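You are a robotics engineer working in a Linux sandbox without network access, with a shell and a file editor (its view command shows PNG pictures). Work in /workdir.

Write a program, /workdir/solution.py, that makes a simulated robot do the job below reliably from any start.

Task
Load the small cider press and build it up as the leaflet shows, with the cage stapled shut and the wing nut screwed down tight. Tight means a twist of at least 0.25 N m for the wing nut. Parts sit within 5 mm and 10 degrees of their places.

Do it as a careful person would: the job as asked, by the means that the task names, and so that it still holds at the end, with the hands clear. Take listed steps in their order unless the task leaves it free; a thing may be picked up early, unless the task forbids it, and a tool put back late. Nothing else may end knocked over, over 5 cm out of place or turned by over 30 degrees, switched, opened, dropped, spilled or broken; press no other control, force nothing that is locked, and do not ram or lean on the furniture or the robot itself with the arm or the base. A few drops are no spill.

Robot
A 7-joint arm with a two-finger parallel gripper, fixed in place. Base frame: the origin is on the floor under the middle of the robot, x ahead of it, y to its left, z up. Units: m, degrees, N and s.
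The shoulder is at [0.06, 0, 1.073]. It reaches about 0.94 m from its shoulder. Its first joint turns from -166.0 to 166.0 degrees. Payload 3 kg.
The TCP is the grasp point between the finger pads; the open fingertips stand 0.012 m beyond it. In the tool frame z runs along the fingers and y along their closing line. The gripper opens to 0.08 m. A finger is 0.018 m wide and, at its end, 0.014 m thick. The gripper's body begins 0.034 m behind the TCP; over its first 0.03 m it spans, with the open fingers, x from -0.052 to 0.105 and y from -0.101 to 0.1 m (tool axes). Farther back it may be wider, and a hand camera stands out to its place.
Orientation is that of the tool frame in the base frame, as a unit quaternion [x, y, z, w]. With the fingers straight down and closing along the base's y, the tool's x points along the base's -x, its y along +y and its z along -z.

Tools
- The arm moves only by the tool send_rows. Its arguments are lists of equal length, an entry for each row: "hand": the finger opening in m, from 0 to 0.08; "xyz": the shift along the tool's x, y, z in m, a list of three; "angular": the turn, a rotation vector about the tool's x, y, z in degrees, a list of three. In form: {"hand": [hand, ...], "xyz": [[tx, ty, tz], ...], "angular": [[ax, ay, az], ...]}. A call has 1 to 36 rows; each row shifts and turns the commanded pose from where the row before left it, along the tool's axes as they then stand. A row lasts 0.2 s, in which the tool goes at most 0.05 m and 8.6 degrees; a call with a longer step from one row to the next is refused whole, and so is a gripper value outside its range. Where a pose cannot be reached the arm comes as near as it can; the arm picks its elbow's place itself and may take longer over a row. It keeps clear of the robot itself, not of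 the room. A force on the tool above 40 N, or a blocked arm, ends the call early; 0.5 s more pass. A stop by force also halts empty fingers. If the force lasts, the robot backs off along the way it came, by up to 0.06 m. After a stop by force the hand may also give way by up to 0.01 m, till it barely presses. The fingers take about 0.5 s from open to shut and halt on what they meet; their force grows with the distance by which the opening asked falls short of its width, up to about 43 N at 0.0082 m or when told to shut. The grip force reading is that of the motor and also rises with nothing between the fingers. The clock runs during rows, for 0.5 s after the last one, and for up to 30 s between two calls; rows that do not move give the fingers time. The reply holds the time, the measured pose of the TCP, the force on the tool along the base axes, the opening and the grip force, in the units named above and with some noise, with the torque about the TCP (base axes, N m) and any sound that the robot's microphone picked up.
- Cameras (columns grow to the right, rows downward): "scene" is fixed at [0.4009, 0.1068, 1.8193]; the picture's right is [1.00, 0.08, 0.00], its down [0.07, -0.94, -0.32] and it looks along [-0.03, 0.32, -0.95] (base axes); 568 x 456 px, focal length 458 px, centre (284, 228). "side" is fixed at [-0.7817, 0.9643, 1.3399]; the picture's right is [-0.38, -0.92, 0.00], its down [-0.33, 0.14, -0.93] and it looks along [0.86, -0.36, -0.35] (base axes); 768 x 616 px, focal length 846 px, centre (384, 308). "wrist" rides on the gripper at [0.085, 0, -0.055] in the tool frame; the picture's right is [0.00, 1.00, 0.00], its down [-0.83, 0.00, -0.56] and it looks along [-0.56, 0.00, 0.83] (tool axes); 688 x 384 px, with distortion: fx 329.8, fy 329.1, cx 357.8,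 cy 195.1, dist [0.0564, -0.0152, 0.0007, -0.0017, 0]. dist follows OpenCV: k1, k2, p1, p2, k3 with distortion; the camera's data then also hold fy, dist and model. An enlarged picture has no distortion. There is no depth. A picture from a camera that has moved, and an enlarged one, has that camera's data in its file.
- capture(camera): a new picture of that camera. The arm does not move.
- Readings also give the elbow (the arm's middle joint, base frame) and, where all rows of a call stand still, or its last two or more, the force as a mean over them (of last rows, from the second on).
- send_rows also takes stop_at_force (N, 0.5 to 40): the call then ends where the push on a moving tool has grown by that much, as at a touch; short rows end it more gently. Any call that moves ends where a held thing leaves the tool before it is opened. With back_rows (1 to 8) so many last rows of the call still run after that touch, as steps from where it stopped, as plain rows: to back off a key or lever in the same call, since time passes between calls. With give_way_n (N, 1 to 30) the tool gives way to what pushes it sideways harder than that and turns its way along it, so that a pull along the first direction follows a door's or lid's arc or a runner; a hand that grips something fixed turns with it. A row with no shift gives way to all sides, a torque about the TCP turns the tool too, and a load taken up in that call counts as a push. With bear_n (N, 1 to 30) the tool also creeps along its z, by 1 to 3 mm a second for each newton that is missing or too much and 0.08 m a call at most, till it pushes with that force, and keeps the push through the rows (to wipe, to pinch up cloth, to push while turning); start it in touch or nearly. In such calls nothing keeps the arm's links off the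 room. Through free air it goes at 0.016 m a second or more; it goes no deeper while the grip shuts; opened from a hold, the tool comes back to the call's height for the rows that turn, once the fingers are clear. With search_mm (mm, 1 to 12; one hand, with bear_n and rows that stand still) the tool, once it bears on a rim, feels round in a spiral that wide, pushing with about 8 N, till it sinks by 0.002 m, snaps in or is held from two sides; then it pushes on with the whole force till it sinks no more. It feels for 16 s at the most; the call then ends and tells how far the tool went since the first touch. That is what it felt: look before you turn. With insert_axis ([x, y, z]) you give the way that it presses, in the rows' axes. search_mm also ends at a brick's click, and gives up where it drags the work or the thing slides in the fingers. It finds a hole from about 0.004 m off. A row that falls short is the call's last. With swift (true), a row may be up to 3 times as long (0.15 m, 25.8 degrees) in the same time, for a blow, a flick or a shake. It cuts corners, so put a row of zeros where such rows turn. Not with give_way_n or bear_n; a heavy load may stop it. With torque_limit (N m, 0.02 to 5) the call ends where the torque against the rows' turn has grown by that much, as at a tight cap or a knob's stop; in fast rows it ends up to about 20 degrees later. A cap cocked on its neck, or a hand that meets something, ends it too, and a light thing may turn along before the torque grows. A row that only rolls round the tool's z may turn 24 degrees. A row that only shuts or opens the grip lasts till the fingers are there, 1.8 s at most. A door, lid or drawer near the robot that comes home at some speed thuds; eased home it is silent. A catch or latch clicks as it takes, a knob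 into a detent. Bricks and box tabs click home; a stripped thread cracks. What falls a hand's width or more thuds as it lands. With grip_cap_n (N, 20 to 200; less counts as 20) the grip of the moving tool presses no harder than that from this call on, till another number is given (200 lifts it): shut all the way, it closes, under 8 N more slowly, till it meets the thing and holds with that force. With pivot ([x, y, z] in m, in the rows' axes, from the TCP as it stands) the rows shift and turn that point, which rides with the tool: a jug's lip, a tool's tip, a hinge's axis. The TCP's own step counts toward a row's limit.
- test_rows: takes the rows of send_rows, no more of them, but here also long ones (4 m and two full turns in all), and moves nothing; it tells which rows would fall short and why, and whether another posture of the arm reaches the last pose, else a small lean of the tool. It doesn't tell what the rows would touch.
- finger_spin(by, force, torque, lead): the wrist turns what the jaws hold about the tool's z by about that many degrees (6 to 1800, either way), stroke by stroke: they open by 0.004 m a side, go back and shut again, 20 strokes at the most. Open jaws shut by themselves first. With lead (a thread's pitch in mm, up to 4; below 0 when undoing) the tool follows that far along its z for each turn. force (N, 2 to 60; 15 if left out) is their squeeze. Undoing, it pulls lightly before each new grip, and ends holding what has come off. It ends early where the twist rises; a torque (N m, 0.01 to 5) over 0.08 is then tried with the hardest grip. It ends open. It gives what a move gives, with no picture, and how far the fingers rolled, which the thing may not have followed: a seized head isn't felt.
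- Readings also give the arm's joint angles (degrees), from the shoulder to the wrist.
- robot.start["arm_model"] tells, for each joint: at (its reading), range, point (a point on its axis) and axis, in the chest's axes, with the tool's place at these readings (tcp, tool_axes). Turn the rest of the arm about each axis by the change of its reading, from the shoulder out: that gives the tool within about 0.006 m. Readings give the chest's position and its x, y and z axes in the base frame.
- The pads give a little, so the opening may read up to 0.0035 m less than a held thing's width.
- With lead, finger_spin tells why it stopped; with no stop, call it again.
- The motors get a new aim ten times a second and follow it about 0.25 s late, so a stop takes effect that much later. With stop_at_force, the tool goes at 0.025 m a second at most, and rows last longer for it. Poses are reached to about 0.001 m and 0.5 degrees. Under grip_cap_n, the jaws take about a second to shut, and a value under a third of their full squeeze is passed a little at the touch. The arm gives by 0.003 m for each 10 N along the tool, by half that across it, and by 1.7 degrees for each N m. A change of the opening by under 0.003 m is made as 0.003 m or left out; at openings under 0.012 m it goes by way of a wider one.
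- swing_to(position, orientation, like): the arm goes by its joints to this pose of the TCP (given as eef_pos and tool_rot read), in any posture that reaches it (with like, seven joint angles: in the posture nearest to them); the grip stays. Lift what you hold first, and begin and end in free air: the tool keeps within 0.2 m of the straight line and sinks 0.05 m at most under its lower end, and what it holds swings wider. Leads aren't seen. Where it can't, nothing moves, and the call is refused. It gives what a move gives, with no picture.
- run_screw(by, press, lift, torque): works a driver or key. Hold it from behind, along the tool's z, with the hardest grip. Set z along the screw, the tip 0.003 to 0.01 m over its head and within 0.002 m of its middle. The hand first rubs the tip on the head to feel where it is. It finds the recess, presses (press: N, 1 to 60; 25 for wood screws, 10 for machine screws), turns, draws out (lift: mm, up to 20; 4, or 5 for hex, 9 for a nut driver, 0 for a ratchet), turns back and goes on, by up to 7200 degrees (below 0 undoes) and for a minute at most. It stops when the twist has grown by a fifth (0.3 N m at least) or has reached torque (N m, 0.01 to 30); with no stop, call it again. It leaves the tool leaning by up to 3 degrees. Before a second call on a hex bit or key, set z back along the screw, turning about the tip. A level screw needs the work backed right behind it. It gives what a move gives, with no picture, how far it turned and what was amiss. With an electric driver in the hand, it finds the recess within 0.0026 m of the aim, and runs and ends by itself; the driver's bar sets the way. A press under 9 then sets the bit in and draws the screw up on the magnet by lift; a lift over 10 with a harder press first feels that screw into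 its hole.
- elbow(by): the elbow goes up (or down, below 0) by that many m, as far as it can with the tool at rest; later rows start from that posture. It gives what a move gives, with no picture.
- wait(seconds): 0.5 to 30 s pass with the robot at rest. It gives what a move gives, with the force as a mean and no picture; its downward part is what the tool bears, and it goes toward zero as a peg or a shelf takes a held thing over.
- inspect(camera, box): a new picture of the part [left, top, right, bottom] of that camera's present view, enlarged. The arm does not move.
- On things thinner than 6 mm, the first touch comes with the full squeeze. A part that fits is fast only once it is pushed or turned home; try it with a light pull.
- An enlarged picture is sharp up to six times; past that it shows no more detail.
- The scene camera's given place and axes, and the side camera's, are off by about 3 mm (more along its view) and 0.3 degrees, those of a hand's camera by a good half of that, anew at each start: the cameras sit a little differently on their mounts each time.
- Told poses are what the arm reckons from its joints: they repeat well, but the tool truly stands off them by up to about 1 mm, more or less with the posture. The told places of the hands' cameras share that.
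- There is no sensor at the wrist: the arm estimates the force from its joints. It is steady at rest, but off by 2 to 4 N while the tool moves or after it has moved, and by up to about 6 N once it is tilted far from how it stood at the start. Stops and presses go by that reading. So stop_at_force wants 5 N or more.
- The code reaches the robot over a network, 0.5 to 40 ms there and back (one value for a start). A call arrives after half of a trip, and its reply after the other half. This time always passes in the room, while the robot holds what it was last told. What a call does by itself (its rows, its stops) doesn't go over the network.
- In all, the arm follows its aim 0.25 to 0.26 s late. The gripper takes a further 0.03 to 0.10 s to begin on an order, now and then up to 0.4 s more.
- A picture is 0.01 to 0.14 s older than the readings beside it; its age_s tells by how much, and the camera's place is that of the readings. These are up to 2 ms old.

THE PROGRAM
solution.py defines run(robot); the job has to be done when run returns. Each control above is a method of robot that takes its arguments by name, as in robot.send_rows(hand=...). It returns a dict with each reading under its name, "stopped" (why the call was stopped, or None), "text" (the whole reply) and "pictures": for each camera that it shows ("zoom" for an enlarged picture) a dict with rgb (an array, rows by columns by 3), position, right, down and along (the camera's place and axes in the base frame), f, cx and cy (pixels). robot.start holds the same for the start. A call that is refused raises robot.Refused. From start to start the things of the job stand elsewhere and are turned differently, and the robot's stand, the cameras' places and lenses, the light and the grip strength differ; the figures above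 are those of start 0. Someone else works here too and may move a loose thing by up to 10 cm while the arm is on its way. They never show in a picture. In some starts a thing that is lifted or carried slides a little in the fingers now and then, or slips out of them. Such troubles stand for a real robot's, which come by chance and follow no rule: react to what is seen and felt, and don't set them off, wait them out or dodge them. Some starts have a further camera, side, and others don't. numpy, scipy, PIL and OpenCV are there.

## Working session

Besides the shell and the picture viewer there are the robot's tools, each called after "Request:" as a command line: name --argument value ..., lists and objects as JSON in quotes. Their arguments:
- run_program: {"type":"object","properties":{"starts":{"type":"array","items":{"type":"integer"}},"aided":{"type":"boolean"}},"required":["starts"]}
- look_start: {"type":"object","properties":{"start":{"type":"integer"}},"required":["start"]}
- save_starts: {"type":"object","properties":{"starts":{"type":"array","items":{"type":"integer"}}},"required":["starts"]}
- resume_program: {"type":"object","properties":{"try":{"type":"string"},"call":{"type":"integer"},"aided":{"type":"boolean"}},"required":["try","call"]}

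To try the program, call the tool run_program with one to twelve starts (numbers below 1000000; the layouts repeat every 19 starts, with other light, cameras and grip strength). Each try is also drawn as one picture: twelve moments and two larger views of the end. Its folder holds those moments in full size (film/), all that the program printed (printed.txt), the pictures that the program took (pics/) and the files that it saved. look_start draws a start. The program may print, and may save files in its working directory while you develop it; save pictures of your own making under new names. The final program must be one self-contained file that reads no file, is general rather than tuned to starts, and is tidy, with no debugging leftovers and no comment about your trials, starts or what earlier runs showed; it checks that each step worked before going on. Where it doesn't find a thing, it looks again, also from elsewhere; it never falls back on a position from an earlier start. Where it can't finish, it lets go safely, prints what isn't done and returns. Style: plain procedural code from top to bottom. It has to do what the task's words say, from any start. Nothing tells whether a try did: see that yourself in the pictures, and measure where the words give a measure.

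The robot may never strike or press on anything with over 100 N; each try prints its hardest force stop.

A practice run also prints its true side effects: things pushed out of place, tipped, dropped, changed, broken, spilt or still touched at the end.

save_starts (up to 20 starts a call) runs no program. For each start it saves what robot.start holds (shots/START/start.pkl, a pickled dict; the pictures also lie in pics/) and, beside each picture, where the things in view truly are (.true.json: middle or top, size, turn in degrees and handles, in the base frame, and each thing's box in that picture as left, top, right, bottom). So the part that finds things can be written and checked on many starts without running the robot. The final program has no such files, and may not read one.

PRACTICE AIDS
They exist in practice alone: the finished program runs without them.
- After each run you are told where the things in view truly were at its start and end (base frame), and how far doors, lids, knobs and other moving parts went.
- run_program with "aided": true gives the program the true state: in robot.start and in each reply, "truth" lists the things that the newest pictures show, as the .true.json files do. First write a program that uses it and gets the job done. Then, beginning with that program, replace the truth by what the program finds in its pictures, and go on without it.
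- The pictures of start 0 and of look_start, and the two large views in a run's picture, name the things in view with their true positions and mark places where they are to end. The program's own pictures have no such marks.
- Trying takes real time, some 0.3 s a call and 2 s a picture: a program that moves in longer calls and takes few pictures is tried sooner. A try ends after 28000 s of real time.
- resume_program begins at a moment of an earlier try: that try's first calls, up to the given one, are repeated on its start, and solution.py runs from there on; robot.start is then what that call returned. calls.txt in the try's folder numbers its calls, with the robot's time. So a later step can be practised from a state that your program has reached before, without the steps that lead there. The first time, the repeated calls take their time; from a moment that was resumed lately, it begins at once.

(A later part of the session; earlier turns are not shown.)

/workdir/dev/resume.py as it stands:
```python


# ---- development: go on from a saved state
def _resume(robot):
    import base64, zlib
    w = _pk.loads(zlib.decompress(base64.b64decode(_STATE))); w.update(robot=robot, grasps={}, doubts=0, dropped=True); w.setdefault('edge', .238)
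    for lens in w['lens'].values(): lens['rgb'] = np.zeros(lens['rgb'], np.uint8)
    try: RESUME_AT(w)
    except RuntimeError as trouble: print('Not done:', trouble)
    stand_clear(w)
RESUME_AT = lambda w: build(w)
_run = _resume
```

Request:
run_program --starts '[87,88,89,90,91,92,93,94,95,96,97,98]'

```text
start 87: the program ran to its end; ended at 669 s after 422 calls; force stops 0; side effects: none; picture: runs/054_start87/film.png
truly, at the start (base frame, m): pulp bundle middle [0.228, 0.522, 0.771], turned 35.0 degrees; cage half middle [0.36, 0.704, 0.786], turned 137.0 degrees; cage staple middle [0.191, 0.753, 0.767], turned -23.0 degrees; half-moon board middle [0.314, 0.385, 0.758], turned 1.0 degrees; press block middle [0.155, 0.607, 0.75], turned -121.0 degrees; pulp bundle middle [0.626, 0.075, 0.771], turned 147.0 degrees; cage half middle [0.659, 0.435, 0.786], turned 47.0 degrees; cage staple middle [0.213, 0.804, 0.767], turned -23.0 degrees; half-moon board middle [0.536, 0.579, 0.758], turned -77.0 degrees; press block middle [0.511, 0.371, 0.75], turned -172.0 degrees; pressure plate middle [0.772, 0.13, 0.75], turned -50.0 degrees; wing nut middle [0.484, 0.246, 0.755], turned -39.0 degrees
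truly, at the end (base frame, m): pulp bundle middle [0.447, 0.518, 0.815], turned -45.0 degrees; cage half middle [0.399, 0.469, 0.83], turned 135.0 degrees; cage staple middle [0.477, 0.441, 0.871], turned -45.0 degrees; half-moon board middle [0.447, 0.517, 0.864], turned -45.0 degrees; press block middle [0.438, 0.481, 0.888], turned -45.0 degrees; pulp bundle middle [0.402, 0.473, 0.815], turned 135.0 degrees; cage half middle [0.449, 0.52, 0.83], turned -45.0 degrees; cage staple middle [0.371, 0.548, 0.871], turned -45.0 degrees; half-moon board middle [0.402, 0.472, 0.864], turned 135.0 degrees; press block middle [0.412, 0.51, 0.888], turned 136.0 degrees; pressure plate middle [0.424, 0.494, 0.908], turned -64.0 degrees; wing nut middle [0.424, 0.495, 0.934], turned -61.0 degrees; leaflet middle [0.695, 0.719, 0.873], turned -45.0 degrees
The press is built up and the wing nut is tight.

start 88: the program ran to its end; ended at 585 s after 384 calls; force stops 0; side effects: none; picture: runs/054_start88/film.png
truly, at the start (base frame, m): pulp bundle middle [0.246, 0.452, 0.771], turned 155.0 degrees; cage half middle [0.342, 0.731, 0.786], turned -149.0 degrees; cage staple middle [0.112, 0.734, 0.767], turned -7.0 degrees; half-moon board middle [0.409, 0.615, 0.758], turned 134.0 degrees; press block middle [0.155, 0.53, 0.75], turned -61.0 degrees; pulp bundle middle [0.505, 0.288, 0.771], turned 97.0 degrees; cage half middle [0.714, 0.392, 0.786], turned 96.0 degrees; cage staple middle [0.118, 0.789, 0.767], turned -7.0 degrees; half-moon board middle [0.744, 0.1, 0.758], turned -152.0 degrees; press block middle [0.569, 0.339, 0.75], turned 41.0 degrees; pressure plate middle [0.577, 0.101, 0.75], turned -138.0 degrees; wing nut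 middle [0.624, 0.21, 0.755], turned -88.0 degrees
truly, at the end (base frame, m): pulp bundle middle [0.403, 0.473, 0.815], turned 135.0 degrees; cage half middle [0.449, 0.519, 0.83], turned -44.0 degrees; cage staple middle [0.479, 0.441, 0.871], turned 134.0 degrees; half-moon board middle [0.448, 0.516, 0.865], turned -44.0 degrees; press block middle [0.413, 0.508, 0.888], turned -45.0 degrees; pulp bundle middle [0.447, 0.517, 0.815], turned -45.0 degrees; cage half middle [0.4, 0.469, 0.83], turned 135.0 degrees; cage staple middle [0.371, 0.546, 0.871], turned -47.0 degrees; half-moon board middle [0.403, 0.471, 0.864], turned 135.0 degrees; press block middle [0.439, 0.481, 0.888], turned 135.0 degrees; pressure plate middle [0.425, 0.495, 0.908], turned -123.0 degrees; wing nut middle [0.424, 0.495, 0.934], turned -92.0 degrees; leaflet middle [0.636, 0.774, 0.873], turned -41.0 degrees
The press is built up and the wing nut is tight.

start 89: the program ran to its end; ended at 437 s after 207 calls; force stops 0; side effects: none; picture: runs/054_start89/film.png
truly, at the start (base frame, m): pulp bundle middle [0.187, 0.453, 0.771], turned -153.0 degrees; cage half middle [0.475, 0.581, 0.786], turned 167.0 degrees; cage staple middle [0.209, 0.668, 0.767], turned -28.0 degrees; half-moon board middle [0.265, 0.564, 0.758], turned 82.0 degrees; press block middle [0.039, 0.604, 0.75], turned -94.0 degrees; pulp bundle middle [0.237, 0.384, 0.771], turned 43.0 degrees; cage half middle [0.591, 0.437, 0.786], turned -156.0 degrees; cage staple middle [0.235, 0.718, 0.767], turned -28.0 degrees; half-moon board middle [0.394, 0.282, 0.758], turned 105.0 degrees; press block middle [0.613, 0.206, 0.75], turned -65.0 degrees; pressure plate middle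 [0.625, 0.034, 0.75], turned 119.0 degrees; wing nut middle [0.444, 0.131, 0.755], turned 124.0 degrees
truly, at the end (base frame, m): pulp bundle middle [0.369, 0.439, 0.815], turned 135.0 degrees; cage half middle [0.365, 0.436, 0.83], turned 134.0 degrees; cage staple middle [0.335, 0.515, 0.871], turned -44.0 degrees; half-moon board middle [0.265, 0.564, 0.758], turned 82.0 degrees; press block middle [0.039, 0.604, 0.75], turned -94.0 degrees; pulp bundle middle [0.411, 0.482, 0.815], turned -45.0 degrees; cage half middle [0.413, 0.485, 0.83], turned -45.0 degrees; cage staple middle [0.476, 0.405, 0.745], turned -44.0 degrees; half-moon board middle [0.394, 0.282, 0.758], turned 105.0 degrees; press block middle [0.613, 0.206, 0.75], turned -65.0 degrees; pressure plate middle [0.625, 0.034, 0.75], turned 119.0 degrees; wing nut middle [0.444, 0.131, 0.755], turned 124.0 degrees; leaflet middle [0.662, 0.669, 0.873], turned -45.0 degrees
Not done: no staple can be reached. Still to be fitted: staple, board, block, plate, nut.

start 90: the program ran to its end; ended at 581 s after 382 calls; force stops 0; side effects: none; picture: runs/054_start90/film.png
truly, at the start (base frame, m): pulp bundle middle [0.225, 0.594, 0.771], turned 52.0 degrees; cage half middle [0.226, 0.738, 0.786], turned -151.0 degrees; cage staple middle [0.091, 0.584, 0.767], turned -36.0 degrees; half-moon board middle [0.0, 0.734, 0.758], turned -7.0 degrees; press block middle [0.212, 0.48, 0.75], turned 114.0 degrees; pulp bundle middle [0.372, 0.34, 0.771], turned -3.0 degrees; cage half middle [0.532, 0.478, 0.786], turned -137.0 degrees; cage staple middle [0.124, 0.63, 0.767], turned -36.0 degrees; half-moon board middle [0.591, 0.309, 0.758], turned -91.0 degrees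; press block middle [0.704, 0.363, 0.75], turned -117.0 degrees; pressure plate middle [0.576, 0.1, 0.75], turned -116.0 degrees; wing nut middle [0.651, 0.477, 0.755], turned -159.0 degrees; staple block middle [0.108, 0.607, 0.753], turned -36.0 degrees
truly, at the end (base frame, m): pulp bundle middle [0.367, 0.509, 0.815], turned 136.0 degrees; cage half middle [0.364, 0.505, 0.83], turned 136.0 degrees; cage staple middle [0.335, 0.583, 0.871], turned -46.0 degrees; half-moon board middle [0.411, 0.553, 0.864], turned -45.0 degrees; press block middle [0.376, 0.544, 0.888], turned 135.0 degrees; pulp bundle middle [0.411, 0.552, 0.815], turned -45.0 degrees; cage half middle [0.414, 0.555, 0.83], turned -44.0 degrees; cage staple middle [0.443, 0.477, 0.871], turned -46.0 degrees; half-moon board middle [0.367, 0.508, 0.864], turned 135.0 degrees; press block middle [0.403, 0.518, 0.888], turned -44.0 degrees; pressure plate middle [0.389, 0.53, 0.908], turned -110.0 degrees; wing nut middle [0.389, 0.53, 0.934], turned -178.0 degrees; leaflet middle [0.575, 0.765, 0.873], turned -42.0 degrees; staple block middle [0.108, 0.607, 0.753], turned -36.0 degrees
The press is built up and the wing nut is tight.

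start 91: the program ran to its end; ended at 601 s after 391 calls; force stops 1, the hardest at 40 N; side effects: none; picture: runs/054_start91/film.png
truly, at the start (base frame, m): pulp bundle middle [0.165, 0.557, 0.771], turned 38.0 degrees; cage half middle [0.336, 0.6, 0.786], turned -140.0 degrees; cage staple middle [0.14, 0.67, 0.767], turned -15.0 degrees; half-moon board middle [0.401, 0.528, 0.758], turned -139.0 degrees; press block middle [0.012, 0.635, 0.75], turned -66.0 degrees; pulp bundle middle [0.43, 0.219, 0.771], turned 100.0 degrees; cage half middle [0.547, 0.362, 0.786], turned 61.0 degrees; cage staple middle [0.154, 0.724, 0.767], turned -15.0 degrees; half-moon board middle [0.568, 0.17, 0.758], turned 52.0 degrees; press block middle [0.63, 0.05, 0.75], turned 25.0 degrees; pressure plate middle [0.808, 0.202, 0.75], turned 64.0 degrees; wing nut middle [0.682, 0.21, 0.755], turned 163.0 degrees
truly, at the end (base frame, m): pulp bundle middle [0.412, 0.412, 0.815], turned -43.0 degrees; cage half middle [0.363, 0.365, 0.83], turned 135.0 degrees; cage staple middle [0.335, 0.443, 0.871], turned -45.0 degrees; half-moon board middle [0.41, 0.413, 0.864], turned -45.0 degrees; press block middle [0.401, 0.377, 0.888], turned -44.0 degrees; pulp bundle middle [0.367, 0.367, 0.815], turned 136.0 degrees; cage half middle [0.413, 0.414, 0.83], turned -45.0 degrees; cage staple middle [0.441, 0.336, 0.871], turned -46.0 degrees; half-moon board middle [0.365, 0.367, 0.864], turned 135.0 degrees; press block middle [0.374, 0.405, 0.888], turned 137.0 degrees; pressure plate middle [0.389, 0.389, 0.908], turned 68.0 degrees; wing nut middle [0.389, 0.389, 0.934], turned 148.0 degrees; leaflet middle [0.601, 0.676, 0.873], turned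 -41.0 degrees
The press is built up and the wing nut is tight.

start 92: the program ran to its end; ended at 761 s after 475 calls; force stops 1, the hardest at 40 N; side effects: none; picture: runs/054_start92/film.png
truly, at the start (base frame, m): pulp bundle middle [0.198, 0.59, 0.771], turned 139.0 degrees; cage half middle [0.524, 0.667, 0.786], turned 146.0 degrees; cage staple middle [0.161, 0.693, 0.767], turned -42.0 degrees; half-moon board middle [0.343, 0.77, 0.758], turned -78.0 degrees; press block middle [0.152, 0.832, 0.75], turned -77.0 degrees; pulp bundle middle [0.389, 0.389, 0.771], turned -30.0 degrees; cage half middle [0.738, 0.444, 0.786], turned 95.0 degrees; cage staple middle [0.199, 0.734, 0.767], turned -42.0 degrees; half-moon board middle [0.634, 0.35, 0.758], turned -37.0 degrees; press block middle [0.79, 0.24, 0.75], turned -20.0 degrees; pressure plate middle [0.547, 0.214, 0.75], turned -73.0 degrees; wing nut middle [0.701, 0.219, 0.755], turned -45.0 degrees
truly, at the end (base frame, m): pulp bundle middle [0.474, 0.474, 0.815], turned 135.0 degrees; cage half middle [0.52, 0.52, 0.83], turned -45.0 degrees; cage staple middle [0.442, 0.548, 0.871], turned 135.0 degrees; half-moon board middle [0.473, 0.473, 0.864], turned 135.0 degrees; press block middle [0.482, 0.509, 0.888], turned -46.0 degrees; pulp bundle middle [0.517, 0.517, 0.815], turned -45.0 degrees; cage half middle [0.471, 0.469, 0.83], turned 135.0 degrees; cage staple middle [0.549, 0.441, 0.871], turned -44.0 degrees; half-moon board middle [0.519, 0.518, 0.864], turned -45.0 degrees; press block middle [0.509, 0.482, 0.888], turned -45.0 degrees; pressure plate middle [0.495, 0.495, 0.908], turned -69.0 degrees; wing nut middle [0.495, 0.495, 0.934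], turned -66.0 degrees; leaflet middle [0.672, 0.805, 0.873], turned -40.0 degrees
The press is built up and the wing nut is tight.

start 93: the program ran to its end; ended at 654 s after 419 calls; force stops 0; side effects: none; picture: runs/054_start93/film.png
truly, at the start (base frame, m): pulp bundle middle [0.339, 0.514, 0.771], turned -75.0 degrees; cage half middle [0.507, 0.628, 0.786], turned 79.0 degrees; cage staple middle [0.286, 0.661, 0.767], turned -28.0 degrees; half-moon board middle [0.157, 0.747, 0.758], turned 71.0 degrees; press block middle [0.212, 0.609, 0.75], turned 37.0 degrees; pulp bundle middle [0.691, 0.255, 0.771], turned -50.0 degrees; cage half middle [0.897, 0.277, 0.786], turned 36.0 degrees; cage staple middle [0.312, 0.711, 0.767], turned -28.0 degrees; half-moon board middle [0.415, 0.353, 0.758], turned 144.0 degrees; press block middle [0.544, 0.326, 0.75], turned 30.0 degrees; pressure plate middle [0.61, 0.177, 0.75], turned -103.0 degrees; wing nut middle [0.687, 0.431, 0.755], turned 9.0 degrees
truly, at the end (base frame, m): pulp bundle middle [0.508, 0.437, 0.815], turned 135.0 degrees; cage half middle [0.506, 0.435, 0.83], turned 135.0 degrees; cage staple middle [0.585, 0.406, 0.871], turned -45.0 degrees; half-moon board middle [0.555, 0.482, 0.864], turned -45.0 degrees; press block middle [0.519, 0.473, 0.888], turned -45.0 degrees; pulp bundle middle [0.553, 0.482, 0.815], turned -45.0 degrees; cage half middle [0.556, 0.485, 0.83], turned -45.0 degrees; cage staple middle [0.477, 0.513, 0.871], turned -45.0 degrees; half-moon board middle [0.509, 0.438, 0.864], turned 135.0 degrees; press block middle [0.546, 0.447, 0.888], turned 134.0 degrees; pressure plate middle [0.531, 0.46, 0.908], turned -118.0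 degrees; wing nut middle [0.53, 0.46, 0.934], turned 4.0 degrees; leaflet middle [0.765, 0.713, 0.873], turned -41.0 degrees; staple block middle [0.299, 0.686, 0.753], turned -28.0 degrees
The press is built up and the wing nut is tight.

start 94: the program ran to its end; ended at 869 s after 569 calls; force stops 0; side effects: none; picture: runs/054_start94/film.png
truly, at the start (base frame, m): pulp bundle middle [0.266, 0.686, 0.771], turned 64.0 degrees; cage half middle [0.483, 0.685, 0.786], turned -100.0 degrees; cage staple middle [0.116, 0.696, 0.767], turned -45.0 degrees; half-moon board middle [0.27, 0.526, 0.758], turned -7.0 degrees; press block middle [0.263, 0.796, 0.75], turned 128.0 degrees; pulp bundle middle [0.449, 0.364, 0.771], turned 98.0 degrees; cage half middle [0.762, 0.349, 0.786], turned -176.0 degrees; cage staple middle [0.155, 0.736, 0.767], turned -45.0 degrees; half-moon board middle [0.564, 0.295, 0.758], turned 50.0 degrees; press block middle [0.37, 0.321, 0.75], turned -150.0 degrees; pressure plate middle [0.704, 0.135, 0.75], turned -47.0 degrees; wing nut middle [0.507, 0.205, 0.755], turned 139.0 degrees
truly, at the end (base frame, m): pulp bundle middle [0.481, 0.553, 0.815], turned -45.0 degrees; cage half middle [0.485, 0.556, 0.83], turned -44.0 degrees; cage staple middle [0.405, 0.585, 0.871], turned -45.0 degrees; half-moon board middle [0.438, 0.509, 0.864], turned 135.0 degrees; press block middle [0.473, 0.517, 0.888], turned 135.0 degrees; pulp bundle middle [0.437, 0.508, 0.815], turned 135.0 degrees; cage half middle [0.435, 0.507, 0.83], turned 135.0 degrees; cage staple middle [0.514, 0.478, 0.871], turned -48.0 degrees; half-moon board middle [0.482, 0.553, 0.864], turned -45.0 degrees; press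 block middle [0.445, 0.545, 0.888], turned -45.0 degrees; pressure plate middle [0.46, 0.531, 0.908], turned -42.0 degrees; wing nut middle [0.46, 0.53, 0.934], turned 124.0 degrees; leaflet middle [0.681, 0.806, 0.873], turned -42.0 degrees
The press is built up and the wing nut is tight.

start 95: the program ran to its end; ended at 826 s after 520 calls; force stops 0; side effects: none; picture: runs/054_start95/film.png
truly, at the start (base frame, m): pulp bundle middle [0.225, 0.496, 0.771], turned 134.0 degrees; cage half middle [0.272, 0.8, 0.786], turned 117.0 degrees; cage staple middle [0.041, 0.727, 0.767], turned -15.0 degrees; half-moon board middle [0.25, 0.625, 0.758], turned -130.0 degrees; press block middle [0.144, 0.688, 0.75], turned 43.0 degrees; pulp bundle middle [0.568, 0.146, 0.771], turned -121.0 degrees; cage half middle [0.497, 0.56, 0.786], turned 47.0 degrees; cage staple middle [0.056, 0.781, 0.767], turned -15.0 degrees; half-moon board middle [0.5, 0.422, 0.758], turned -133.0 degrees; press block middle [0.463, 0.234, 0.75], turned 111.0 degrees; pressure plate middle [0.649, 0.433, 0.75], turned 67.0 degrees; wing nut middle [0.601, 0.273, 0.755], turned -73.0 degrees
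truly, at the end (base frame, m): pulp bundle middle [0.331, 0.544, 0.815], turned 136.0 degrees; cage half middle [0.329, 0.541, 0.83], turned 135.0 degrees; cage staple middle [0.407, 0.512, 0.871], turned -45.0 degrees; half-moon board middle [0.376, 0.589, 0.864], turned -45.0 degrees; press block middle [0.367, 0.554, 0.888], turned -45.0 degrees; pulp bundle middle [0.376, 0.588, 0.815], turned -44.0 degrees; cage half middle [0.379, 0.59, 0.83], turned -45.0 degrees; cage staple middle [0.3, 0.619, 0.871], turned -45.0 degrees; half-moon board middle [0.33, 0.544, 0.864], turned 135.0 degrees; press block middle [0.341, 0.581, 0.888], turned 135.0 degrees; pressure plate middle [0.353, 0.566, 0.908], turned 74.0 degrees; wing nut middle [0.353, 0.566, 0.934], turned -32.0 degrees; leaflet middle [0.597, 0.786, 0.873], turned -53.0 degrees
The press is built up and the wing nut is tight.

start 96: the program ran to its end; ended at 571 s after 362 calls; force stops 0; side effects: none; picture: runs/054_start96/film.png
truly, at the start (base frame, m): pulp bundle middle [0.225, 0.404, 0.771], turned -103.0 degrees; cage half middle [0.422, 0.578, 0.786], turned -115.0 degrees; cage staple middle [0.242, 0.671, 0.767], turned -34.0 degrees; half-moon board middle [0.19, 0.557, 0.758], turned 147.0 degrees; press block middle [0.024, 0.582, 0.75], turned -25.0 degrees; pulp bundle middle [0.622, 0.013, 0.771], turned 94.0 degrees; cage half middle [0.638, 0.357, 0.786], turned 105.0 degrees; cage staple middle [0.273, 0.717, 0.767], turned -34.0 degrees; half-moon board middle [0.383, 0.268, 0.758], turned 79.0 degrees; press block middle [0.818, 0.197, 0.75], turned 74.0 degrees; pressure plate middle [0.438, 0.121, 0.75], turned 20.0 degrees; wing nut middle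 [0.546, 0.167, 0.755], turned 75.0 degrees
truly, at the end (base frame, m): pulp bundle middle [0.446, 0.446, 0.815], turned -45.0 degrees; cage half middle [0.448, 0.449, 0.83], turned -45.0 degrees; cage staple middle [0.37, 0.478, 0.871], turned -43.0 degrees; half-moon board middle [0.402, 0.402, 0.864], turned 135.0 degrees; press block middle [0.411, 0.438, 0.888], turned -44.0 degrees; pulp bundle middle [0.403, 0.403, 0.815], turned 135.0 degrees; cage half middle [0.399, 0.399, 0.83], turned 136.0 degrees; cage staple middle [0.477, 0.371, 0.871], turned -44.0 degrees; half-moon board middle [0.446, 0.447, 0.864], turned -45.0 degrees; press block middle [0.439, 0.413, 0.888], turned -45.0 degrees; pressure plate middle [0.424, 0.425, 0.908], turned 24.0 degrees; wing nut middle [0.424, 0.424, 0.934], turned 60.0 degrees; leaflet middle [0.704, 0.635, 0.873], turned -47.0 degrees; staple block middle [0.258, 0.694, 0.753], turned -34.0 degrees
The press is built up and the wing nut is tight.

start 97: the program ran to its end; ended at 820 s after 512 calls; force stops 0; side effects: none; picture: runs/054_start97/film.png
truly, at the start (base frame, m): pulp bundle middle [0.92, 0.022, 0.771], turned -30.0 degrees; cage half middle [0.729, -0.381, 0.786], turned -39.0 degrees; cage staple middle [0.847, -0.078, 0.767], turned -136.0 degrees; half-moon board middle [0.691, -0.155, 0.758], turned -2.0 degrees; press block middle [0.755, -0.026, 0.75], turned 40.0 degrees; pulp bundle middle [0.338, -0.57, 0.771], turned 134.0 degrees; cage half middle [0.565, -0.533, 0.786], turned -31.0 degrees; cage staple middle [0.886, -0.118, 0.767], turned -136.0 degrees; half-moon board middle [0.414, -0.446, 0.758], turned -4.0 degrees; press block middle [0.428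, -0.205, 0.75], turned 117.0 degrees; pressure plate middle [0.207, -0.603, 0.75], turned 154.0 degrees; wing nut middle [0.395, -0.317, 0.755], turned -174.0 degrees
truly, at the end (base frame, m): pulp bundle middle [0.588, -0.376, 0.815], turned -135.0 degrees; cage half middle [0.59, -0.379, 0.83], turned -135.0 degrees; cage staple middle [0.512, -0.408, 0.871], turned -133.0 degrees; half-moon board middle [0.587, -0.377, 0.864], turned -135.0 degrees; press block middle [0.552, -0.368, 0.888], turned 44.0 degrees; pulp bundle middle [0.543, -0.332, 0.815], turned 43.0 degrees; cage half middle [0.54, -0.329, 0.83], turned 45.0 degrees; cage staple middle [0.619, -0.3, 0.871], turned -132.0 degrees; half-moon board middle [0.544, -0.333, 0.864], turned 45.0 degrees; press block middle [0.578, -0.341, 0.888], turned 44.0 degrees; pressure plate middle [0.566, -0.354, 0.908], turned 171.0 degrees; wing nut middle [0.566, -0.354, 0.934], turned 179.0 degrees; leaflet middle [0.79, -0.642, 0.873], turned -134.0 degrees
The press is built up and the wing nut is tight.

start 98: the program ran to its end; ended at 591 s after 393 calls; force stops 0; side effects: none; picture: runs/054_start98/film.png
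truly, at the start (base frame, m): pulp bundle middle [0.399, 0.218, 0.771], turned -14.0 degrees; cage half middle [0.47, 0.591, 0.786], turned 173.0 degrees; cage staple middle [0.22, 0.505, 0.767], turned -32.0 degrees; half-moon board middle [0.355, 0.74, 0.758], turned -59.0 degrees; press block middle [0.116, 0.565, 0.75], turned 39.0 degrees; pulp bundle middle [0.607, 0.145, 0.771], turned -115.0 degrees; cage half middle [0.762, 0.279, 0.786], turned -123.0 degrees; cage staple middle [0.25, 0.552, 0.767], turned -32.0 degrees; half-moon board middle [0.627, 0.447, 0.758], turned -2.0 degrees; press block middle [0.57, 0.274, 0.75], turned -169.0 degrees; pressure plate middle [0.795, 0.136, 0.75], turned 83.0 degrees; wing nut middle [0.66, 0.049, 0.755], turned -6.0 degrees
truly, at the end (base frame, m): pulp bundle middle [0.481, 0.41, 0.815], turned -45.0 degrees; cage half middle [0.435, 0.365, 0.83], turned 135.0 degrees; cage staple middle [0.406, 0.443, 0.871], turned -46.0 degrees; half-moon board middle [0.438, 0.367, 0.864], turned 135.0 degrees; press block middle [0.475, 0.376, 0.888], turned -46.0 degrees; pulp bundle middle [0.438, 0.367, 0.815], turned 136.0 degrees; cage half middle [0.485, 0.414, 0.83], turned -45.0 degrees; cage staple middle [0.514, 0.336, 0.871], turned -45.0 degrees; half-moon board middle [0.483, 0.411, 0.864], turned -45.0 degrees; press block middle [0.448, 0.403, 0.888], turned -43.0 degrees; pressure plate middle [0.46, 0.389, 0.908], turned 88.0 degrees; wing nut middle [0.46, 0.389, 0.934], turned -30.0 degrees; staple block middle [0.235, 0.529, 0.753], turned -32.0 degrees; leaflet middle [0.752, 0.599, 0.873], turned -44.0 degrees
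The press is built up and the wing nut is tight.
```

View /workdir/runs/054_start89/film.png

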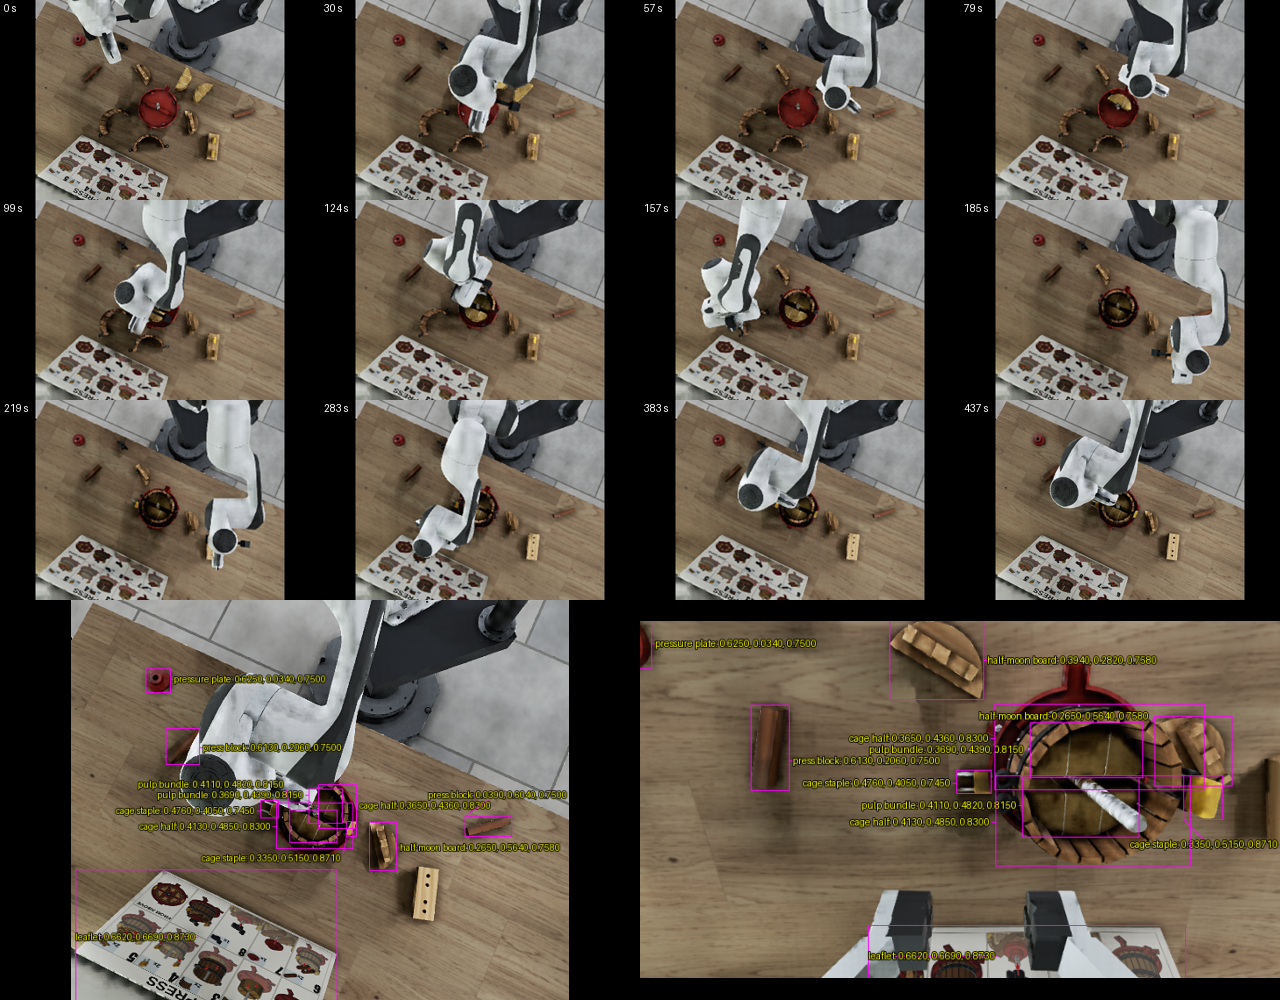

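```bash
cd /workdir; ls runs/054_start89 | head; tail -60 runs/054_start89/calls.txt | cut -c1-170; cat rs.py; cat dev/trace.py
```

```text
calls.txt
film
film.png
pics
printed.txt
solution.py
148 228.6 s inspect
149 232.1 s send_rows
150 233.1 s send_rows
151 234.0 s send_rows
152 237.0 s send_rows
153 237.1 s inspect
154 266.8 s send_rows
155 267.7 s swing_to
156 268.7 s swing_to
157 269.7 s swing_to
158 270.7 s swing_to
159 271.6 s send_rows
160 275.7 s send_rows
161 283.1 s send_rows
162 283.8 s send_rows
163 285.3 s send_rows
164 286.7 s send_rows
165 287.6 s send_rows
166 289.1 s send_rows
167 290.1 s send_rows
168 295.6 s send_rows
169 296.7 s swing_to
170 297.6 s swing_to
171 298.6 s swing_to
172 298.6 s inspect
173 303.0 s send_rows
174 304.0 s swing_to
175 304.9 s swing_to
176 305.9 s swing_to
177 306.6 s send_rows
178 306.6 s inspect
179 309.3 s send_rows
180 309.3 s inspect
181 311.2 s send_rows
182 312.6 s send_rows
183 314.6 s send_rows
184 314.6 s inspect
185 319.2 s send_rows
186 320.3 s swing_to
187 321.2 s swing_to
188 322.2 s swing_to
189 322.2 s inspect
190 323.6 s send_rows
191 326.5 s send_rows
192 327.5 s send_rows
193 328.2 s send_rows
194 329.7 s send_rows
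195 330.9 s send_rows
196 330.9 s inspect
197 355.6 s send_rows
198 359.3 s send_rows
199 359.3 s inspect
200 383.1 s send_rows
201 383.9 s send_rows
202 383.9 s inspect
203 408.5 s send_rows
204 409.3 s send_rows
205 409.3 s inspect
206 435.5 s send_rows
207 436.8 s send_rows
#!/usr/bin/env python3
# rs.py RUN CALL [extra files]: build solution.py that goes on from runs/RUN*/wCALL.pkl
import sys,glob,pickle,base64,zlib,os
w=pickle.load(open(sorted(glob.glob(f'/workdir/runs/{sys.argv[1]}*/w{int(sys.argv[2]):03d}.pkl'),key=len)[0],'rb'))
w['lens']={k:dict(v,rgb=getattr(v['rgb'],'shape',v['rgb'])) for k,v in w['lens'].items()}
open('/tmp/state.py','w').write('_STATE = %r\n_S["n"] = %d\n'%(base64.b64encode(zlib.compress(pickle.dumps(w))),int(sys.argv[2])))
os.system('/workdir/mk.sh /tmp/state.py dev/resume.py '+' '.join(sys.argv[3:]))


# ---- development trace (not part of the final program)
import pickle as _pk, time as _tm, os as _os, traceback as _tb
_log = open('log.txt', 'w', buffering=1); _T0 = _tm.time(); _S = dict(n=0, v=0, w=None, depth=0)
np.set_printoptions(precision=2, suppress=True, linewidth=200)
def _L(*a): print(f"[{_S['n']} {_tm.time() - _T0:.0f}s]", *a, file=_log)
_print = print
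def print(*a, **k):
    if 'file' in k: return _print(*a, **k)
    _L('PRINT', *a)
    if a[0] not in ORDER: _print(*a, **k)
def _d(a, b):
    e = inverse(a) @ b; return f"{np.round(e[:3, 3] / MM, 1)} {np.round(rotation_of(e), 1)}"
class _Rob:
    def __init__(s, r): s.r = r; s.start = r.start; s.Refused = r.Refused
    def __getattr__(s, name):
        def f(**k):
            _S['n'] += 1; out = getattr(s.r, name)(**k)
            if out.get('truth'): _S['truth'] = out['truth']
            if name not in ('inspect', 'capture'):
                t = out['text']; extra = [l for l in t.split('\n') if l.split(':')[0] not in ('time_s', 'eef_pos', 'tool_rot', 'force', 'moment', 'grip_width', 'gripper_force', 'joint angles', 'elbow', 'chest position', 'chest axes', 'mean force', "joints allow a turn about the tool's z of")]
                extra = [l.split('; the commanded')[0][:150] for l in extra if not l.startswith(('stops so far', 'hardest press'))]
                if extra: _L('  !', name, {a: b for a, b in k.items() if a not in ('hand', 'xyz', 'angular')}, extra)
                _S['t'] = out.get('time_s')
            return out
        return f
def _state(w): return {k: v for k, v in w.items() if k not in ('robot', 'grasps')}
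def _wrap(name, before=None, after=None):
    g = globals()
    if name not in g: return
    f = g[name]
    def h(*a, **k):
        c = before(*a, **k) if before else None
        r = f(*a, **k)
        if after: after(r, c, *a, **k)
        return r
    g[name] = h
def _keep(r, c, w, *a, **k):
    _S['v'] += 1; r['id'] = _S['v']
    d = {k: v for k, v in r.items() if k not in ('log', 'hand', 'rgb')}; d['width'] = w['width']
    d['things'] = [dict(t) for t in w['things']]; d['held'] = [i for i, t in enumerate(w['things']) if t is w['held']]
    d['png'] = cv2.imencode('.png', r['rgb'])[1]; _pk.dump(d, open(f"v{_S['v']:03d}.pkl", 'wb'))
_wrap('wrist_view', None, _keep); _wrap('scene_view', None, _keep)
_wrap('refit', lambda w, v, t, *a, **k: t['pose'], lambda r, c, w, v, t, *a, **k: _L('refit', 'v%d' % v['id'], t['kind'], round(r, 2), _d(c, t['pose'])))
_wrap('see_hold', lambda w, v: w['held']['in_hand'], lambda r, c, w, v: _L('hold', 'v%d' % v['id'], r, _d(np.eye(4), w['held']['in_hand'] @ inverse(c)), round(edge_support(v, SHAPES[w['held']['kind']], v['tool'] @ w['held']['in_hand']), 2), 'w', w['width']))
_wrap('see_press', lambda w, v, k=None: [(t, t['pose']) for t in w['things'] if t is w['press'] or (t['kind'] == k and t.get('placed'))], lambda r, c, w, v, k=None: _L('press', 'v%d' % v['id'], [_d(p, t['pose']) for t, p in c]))
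_wrap('travel', None, lambda r, c, w, *a, **k: r or _pk.dump((_state(w), a), open(f"fail{_S['n']:03d}.pkl", 'wb')) or _L('travel failed', w['joints'], _d(a[0], w['tool'])))
def _snap(w, tag): _pk.dump(_state(w), open(f"w{_S['n']:03d}.pkl", 'wb')); _L('==', tag, 't', _S.get('t'))
_wrap('pick_up', lambda w, p: _snap(w, f"pick {p['thing']['kind']} {middle_of(p['thing']).round(3).tolist()} at {(p['grasp']['pose'][:3, 3] / MM).round()} lean {p['grasp']['lean']} skew {p['skew']} cost {p['cost']:.1f} aside {p['aside'] / MM}"))
_wrap('send', None, lambda r, c, w, poses, opening=None, **k: _L('  . %d rows' % len(poses), 'err', ((w['tool'] - poses[-1])[:3, 3] / MM).round(1), round(apart(w['tool'], poses[-1])[1], 1), 'z %.1f' % ((w['tool'][2, 3] - BENCH) / MM), 'F', w['force'], 'M', w['moment'], 'w', w['width'], 'q', w['joints'].round().astype(int)))
_wrap('set_elbow', lambda w: (_S['n'], w['joints']), lambda r, c, w: _S['n'] > c[0] and _L('  . elbow', c[1].round().astype(int), w['joints'].round().astype(int), _d(w['aim'], w['tool'])))
_wrap('screw_down', lambda w, *a: _snap(w, 'screw'))
_wrap('see_nut', None, lambda r, c, w, nut: _L('nut gap', round(r / MM, 1), round(yaw_of(nut['pose']))))
_wrap('tighten', None, lambda r, c, w, idle: _L('tighten', r, idle))
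_wrap('look_round', lambda w: _snap(w, 'look round %s' % [t['kind'] for t in w['things'] if t.get('lost')]))
_wrap('find_missing', lambda w, *a: len(w['things']), lambda r, c, w, v, *a: c > 2 and _L('found', 'v%d' % v['id'], [(t['kind'], middle_of(t).round(3).tolist(), round(yaw_of(t['pose'])), t.get('placed')) for t in w['things'][c:]]))
_wrap('put_on_bench', lambda w, spot: _L('== bench', spot[:2, 3]))
_wrap('measure_press', None, lambda r, c, w: _L('survey', [t['kind'][:2] for t in w['things']], 'mount', _d(np.eye(4), w['mount_error']['wrist'])))
_wrap('sits_at', None, lambda r, c, t, place: _L('PRINT', t['kind'], r, ((inverse(place) @ t['pose'])[:3, 3] / MM).round(1), round(yaw_of(inverse(place) @ t['pose']), 1)))
_wrap('lower', lambda *a: _S['n'], lambda r, c, w, goal, way, at: (not r or _S['n'] - c > 14) and _L('lower', r, 'calls', _S['n'] - c))
def _tbwrap(name):
    f = globals()[name]
    def h(*a, **k):
        try: return f(*a, **k)
        except Exception: _L(_tb.format_exc()[-700:]); raise
    globals()[name] = h
_tbwrap('survey'); _tbwrap('build')
_run = run
def run(robot):
    try: _run(_Rob(robot))
    except Exception: _L(_tb.format_exc()); raise
    _L('end', _S.get('t'))
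```

```bash
cd /workdir && ls runs/054_start89/pics | tail -24 | tr '\n' ' '; sed -n 125,148p runs/054_start89/calls.txt | tr '\n' ';'; cat dev/load.py | cut -c1-220; cat mont.py
```

```text
169_zoom.json 169_zoom.png 174_zoom.json 174_zoom.png 180_zoom.json 180_zoom.png 202_zoom.json 202_zoom.png 208_zoom.json 208_zoom.png 210_zoom.json 210_zoom.png 215_zoom.json 215_zoom.png 220_zoom.json 220_zoom.png 227_zoom.json 227_zoom.png 231_zoom.json 231_zoom.png 235_zoom.json 235_zoom.png 239_zoom.json 239_zoom.png 125 192.7 s send_rows;126 194.1 s send_rows;127 196.1 s send_rows;128 196.1 s inspect;129 201.6 s send_rows;130 202.6 s send_rows;131 203.5 s send_rows;132 206.5 s send_rows;133 207.5 s swing_to;134 208.6 s swing_to;135 209.5 s swing_to;136 209.6 s inspect;137 213.7 s send_rows;138 213.7 s inspect;139 219.4 s send_rows;140 220.2 s send_rows;141 220.2 s inspect;142 222.8 s send_rows;143 222.9 s inspect;144 224.7 s send_rows;145 225.7 s send_rows;146 226.6 s send_rows;147 228.5 s send_rows;148 228.6 s inspect;import glob,sys,pickle,json
for _f in sorted(glob.glob('/workdir/src/*.py')): exec(compile(open(_f).read(),_f,'exec'))
NAMES={'pulp bundle':('bundle',31),'cage half':('cage',34.4),'cage staple':('staple',0),'half-moon board':('board',31),'press block':('block',0),'pressure plate':('plate',0),'wing nut':('nut',0),'staple block':('holder',
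def from_truth(t):
    k,o=NAMES[t['name']]
    return dict(kind=k,pose=shift(t['centre'][0],t['centre'][1],t['foot_top_z'][0]+(0.021 if k=='staple' else 0))@turn(z=t['yaw'])@shift(y=-o*MM))
def truth(s):
    T={}
    for c in ['scene','wrist','side']:
        for t in json.load(open(f'/workdir/shots/{s}/pics/000_{c}.true.json'))['things']:T[(t['name'],tuple(t['centre']))]=t
    L=[from_truth(t) for t in T.values() if t['name']!='staple block']
    st=[t for t in L if t['kind']=='staple'];h=between(st[0]['pose'],st[1]['pose'],.5);h[2,3]=.74
    return L+[dict(kind='holder',pose=h)]
def start(s): return pickle.load(open(f'/workdir/shots/{s}/start.pkl','rb'))
def views(s):
    f=sorted(glob.glob(f'/workdir/runs/*_start{s}/views.pkl'))[-1];d=pickle.load(open(f,'rb'))
    for v in d['V'].values(): v['log']=cv2.GaussianBlur(np.log(v['rgb'].astype(np.float32)+15),(0,0),0.7)
    return d
def save(name,ims,cols=3,scale=1):
    from PIL import Image
    ims=[cv2.resize(i,None,fx=scale,fy=scale,interpolation=cv2.INTER_AREA) if scale!=1 else i for i in ims]
    H=max(i.shape[0] for i in ims);W=max(i.shape[1] for i in ims);R=-(-len(ims)//cols);o=np.zeros((R*H,cols*W,3),np.uint8)
    for k,i in enumerate(ims):o[k//cols*H:k//cols*H+i.shape[0],k%cols*W:k%cols*W+i.shape[1]]=i
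    Image.fromarray(o).save('/workdir/'+name)
def draw(view,bodies,im=None,col=(0,255,0),k=1,r=0):
    im=cv2.resize(view['rgb'],None,fx=k,fy=k,interpolation=cv2.INTER_CUBIC) if im is None else im
    for sh,p in bodies:
        px=seen_edges(view,sh,p,most=2000)[1]*k
        for x,y in px.astype(int): im[y:y+1+(k>1),x:x+1+(k>1)]=col
    return im
def world(s):
    FX=pickle.load(open('/workdir/dev/fixed.pkl','rb'))[s];st=start(s)
    P=dict(kind='press',pose=pickle.load(open('/workdir/dev/press.pkl','rb'))[s])
    w=dict(edge=.238,chain=arm_chain(st),held=None,grasps={},press=P,things=[P,dict(kind='leaflet',pose=FX['leaflet'])]+truth(s),opening=.08)
    w['bench']=cv2.convexHull(np.vstack([apply(t['pose'],SHAPES[t['kind']]['corners'])[:,:2] for t in w['things']]).astype(np.float32))
    read_arm(w,st);w['aim']=w['tool'];return w
def vload(run,i):
    d=pickle.load(open(sorted(glob.glob(f'/workdir/runs/{run}*/v{i:03d}.pkl'),key=len)[0],'rb'));d['rgb']=cv2.imdecode(d['png'],1)
    d['log']=cv2.GaussianBlur(np.log(d['rgb'].astype(np.float32)+15),(0,0),0.7);d['hand']=fingers(d['tool'],d['width']) if 'tool' in d else []
    return d
def vbodies(v): return [(SHAPES[t['kind']],v['tool']@t['in_hand'] if i in v['held'] else t['pose']) for i,t in enumerate(v['things'])]
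def vdraw(v,k=1):
    im=cv2.resize(v['rgb'],None,fx=k,fy=k,interpolation=cv2.INTER_CUBIC);B=vbodies(v)
    for i,(sh,p) in enumerate(B):
        for x,y in (seen_edges(v,sh,p,B[:i]+B[i+1:]+v['hand'],most=900)[1]*k).astype(int): im[y,x]=(0,255,0)
    return im
def show(run,ids,cols=3,over=True,k=1): save('a.png',[vdraw(vload(run,i),k) if over else vload(run,i)['rgb'] for i in ids],cols)
import sys
from PIL import Image
def mont(files,cols,out,scale=1):
    ims=[Image.open(f).convert('RGB') for f in files]
    ims=[i.resize((int(i.width*scale),int(i.height*scale)),Image.LANCZOS) for i in ims]
    w=max(i.width for i in ims);h=max(i.height for i in ims)
    W=Image.new('RGB',(w*cols,h*((len(ims)+cols-1)//cols)))
    for k,i in enumerate(ims): W.paste(i,(w*(k%cols),h*(k//cols)))
    W.save(out)
if __name__=='__main__':
    mont(sys.argv[4:],int(sys.argv[2]),sys.argv[1],float(sys.argv[3]))
```

```bash
cd /workdir && P=runs/054_start89/pics; python3 mont.py a.png 3 0.8 $P/167_zoom.png $P/169_zoom.png $P/174_zoom.png $P/180_zoom.png $P/202_zoom.png $P/208_zoom.png $P/210_zoom.png $P/215_zoom.png $P/220_zoom.png $P/227_zoom.png $P/231_zoom.png $P/239_zoom.png 2>&1 || ls $P | grep png | tail -16
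```

```text
(no output)
```

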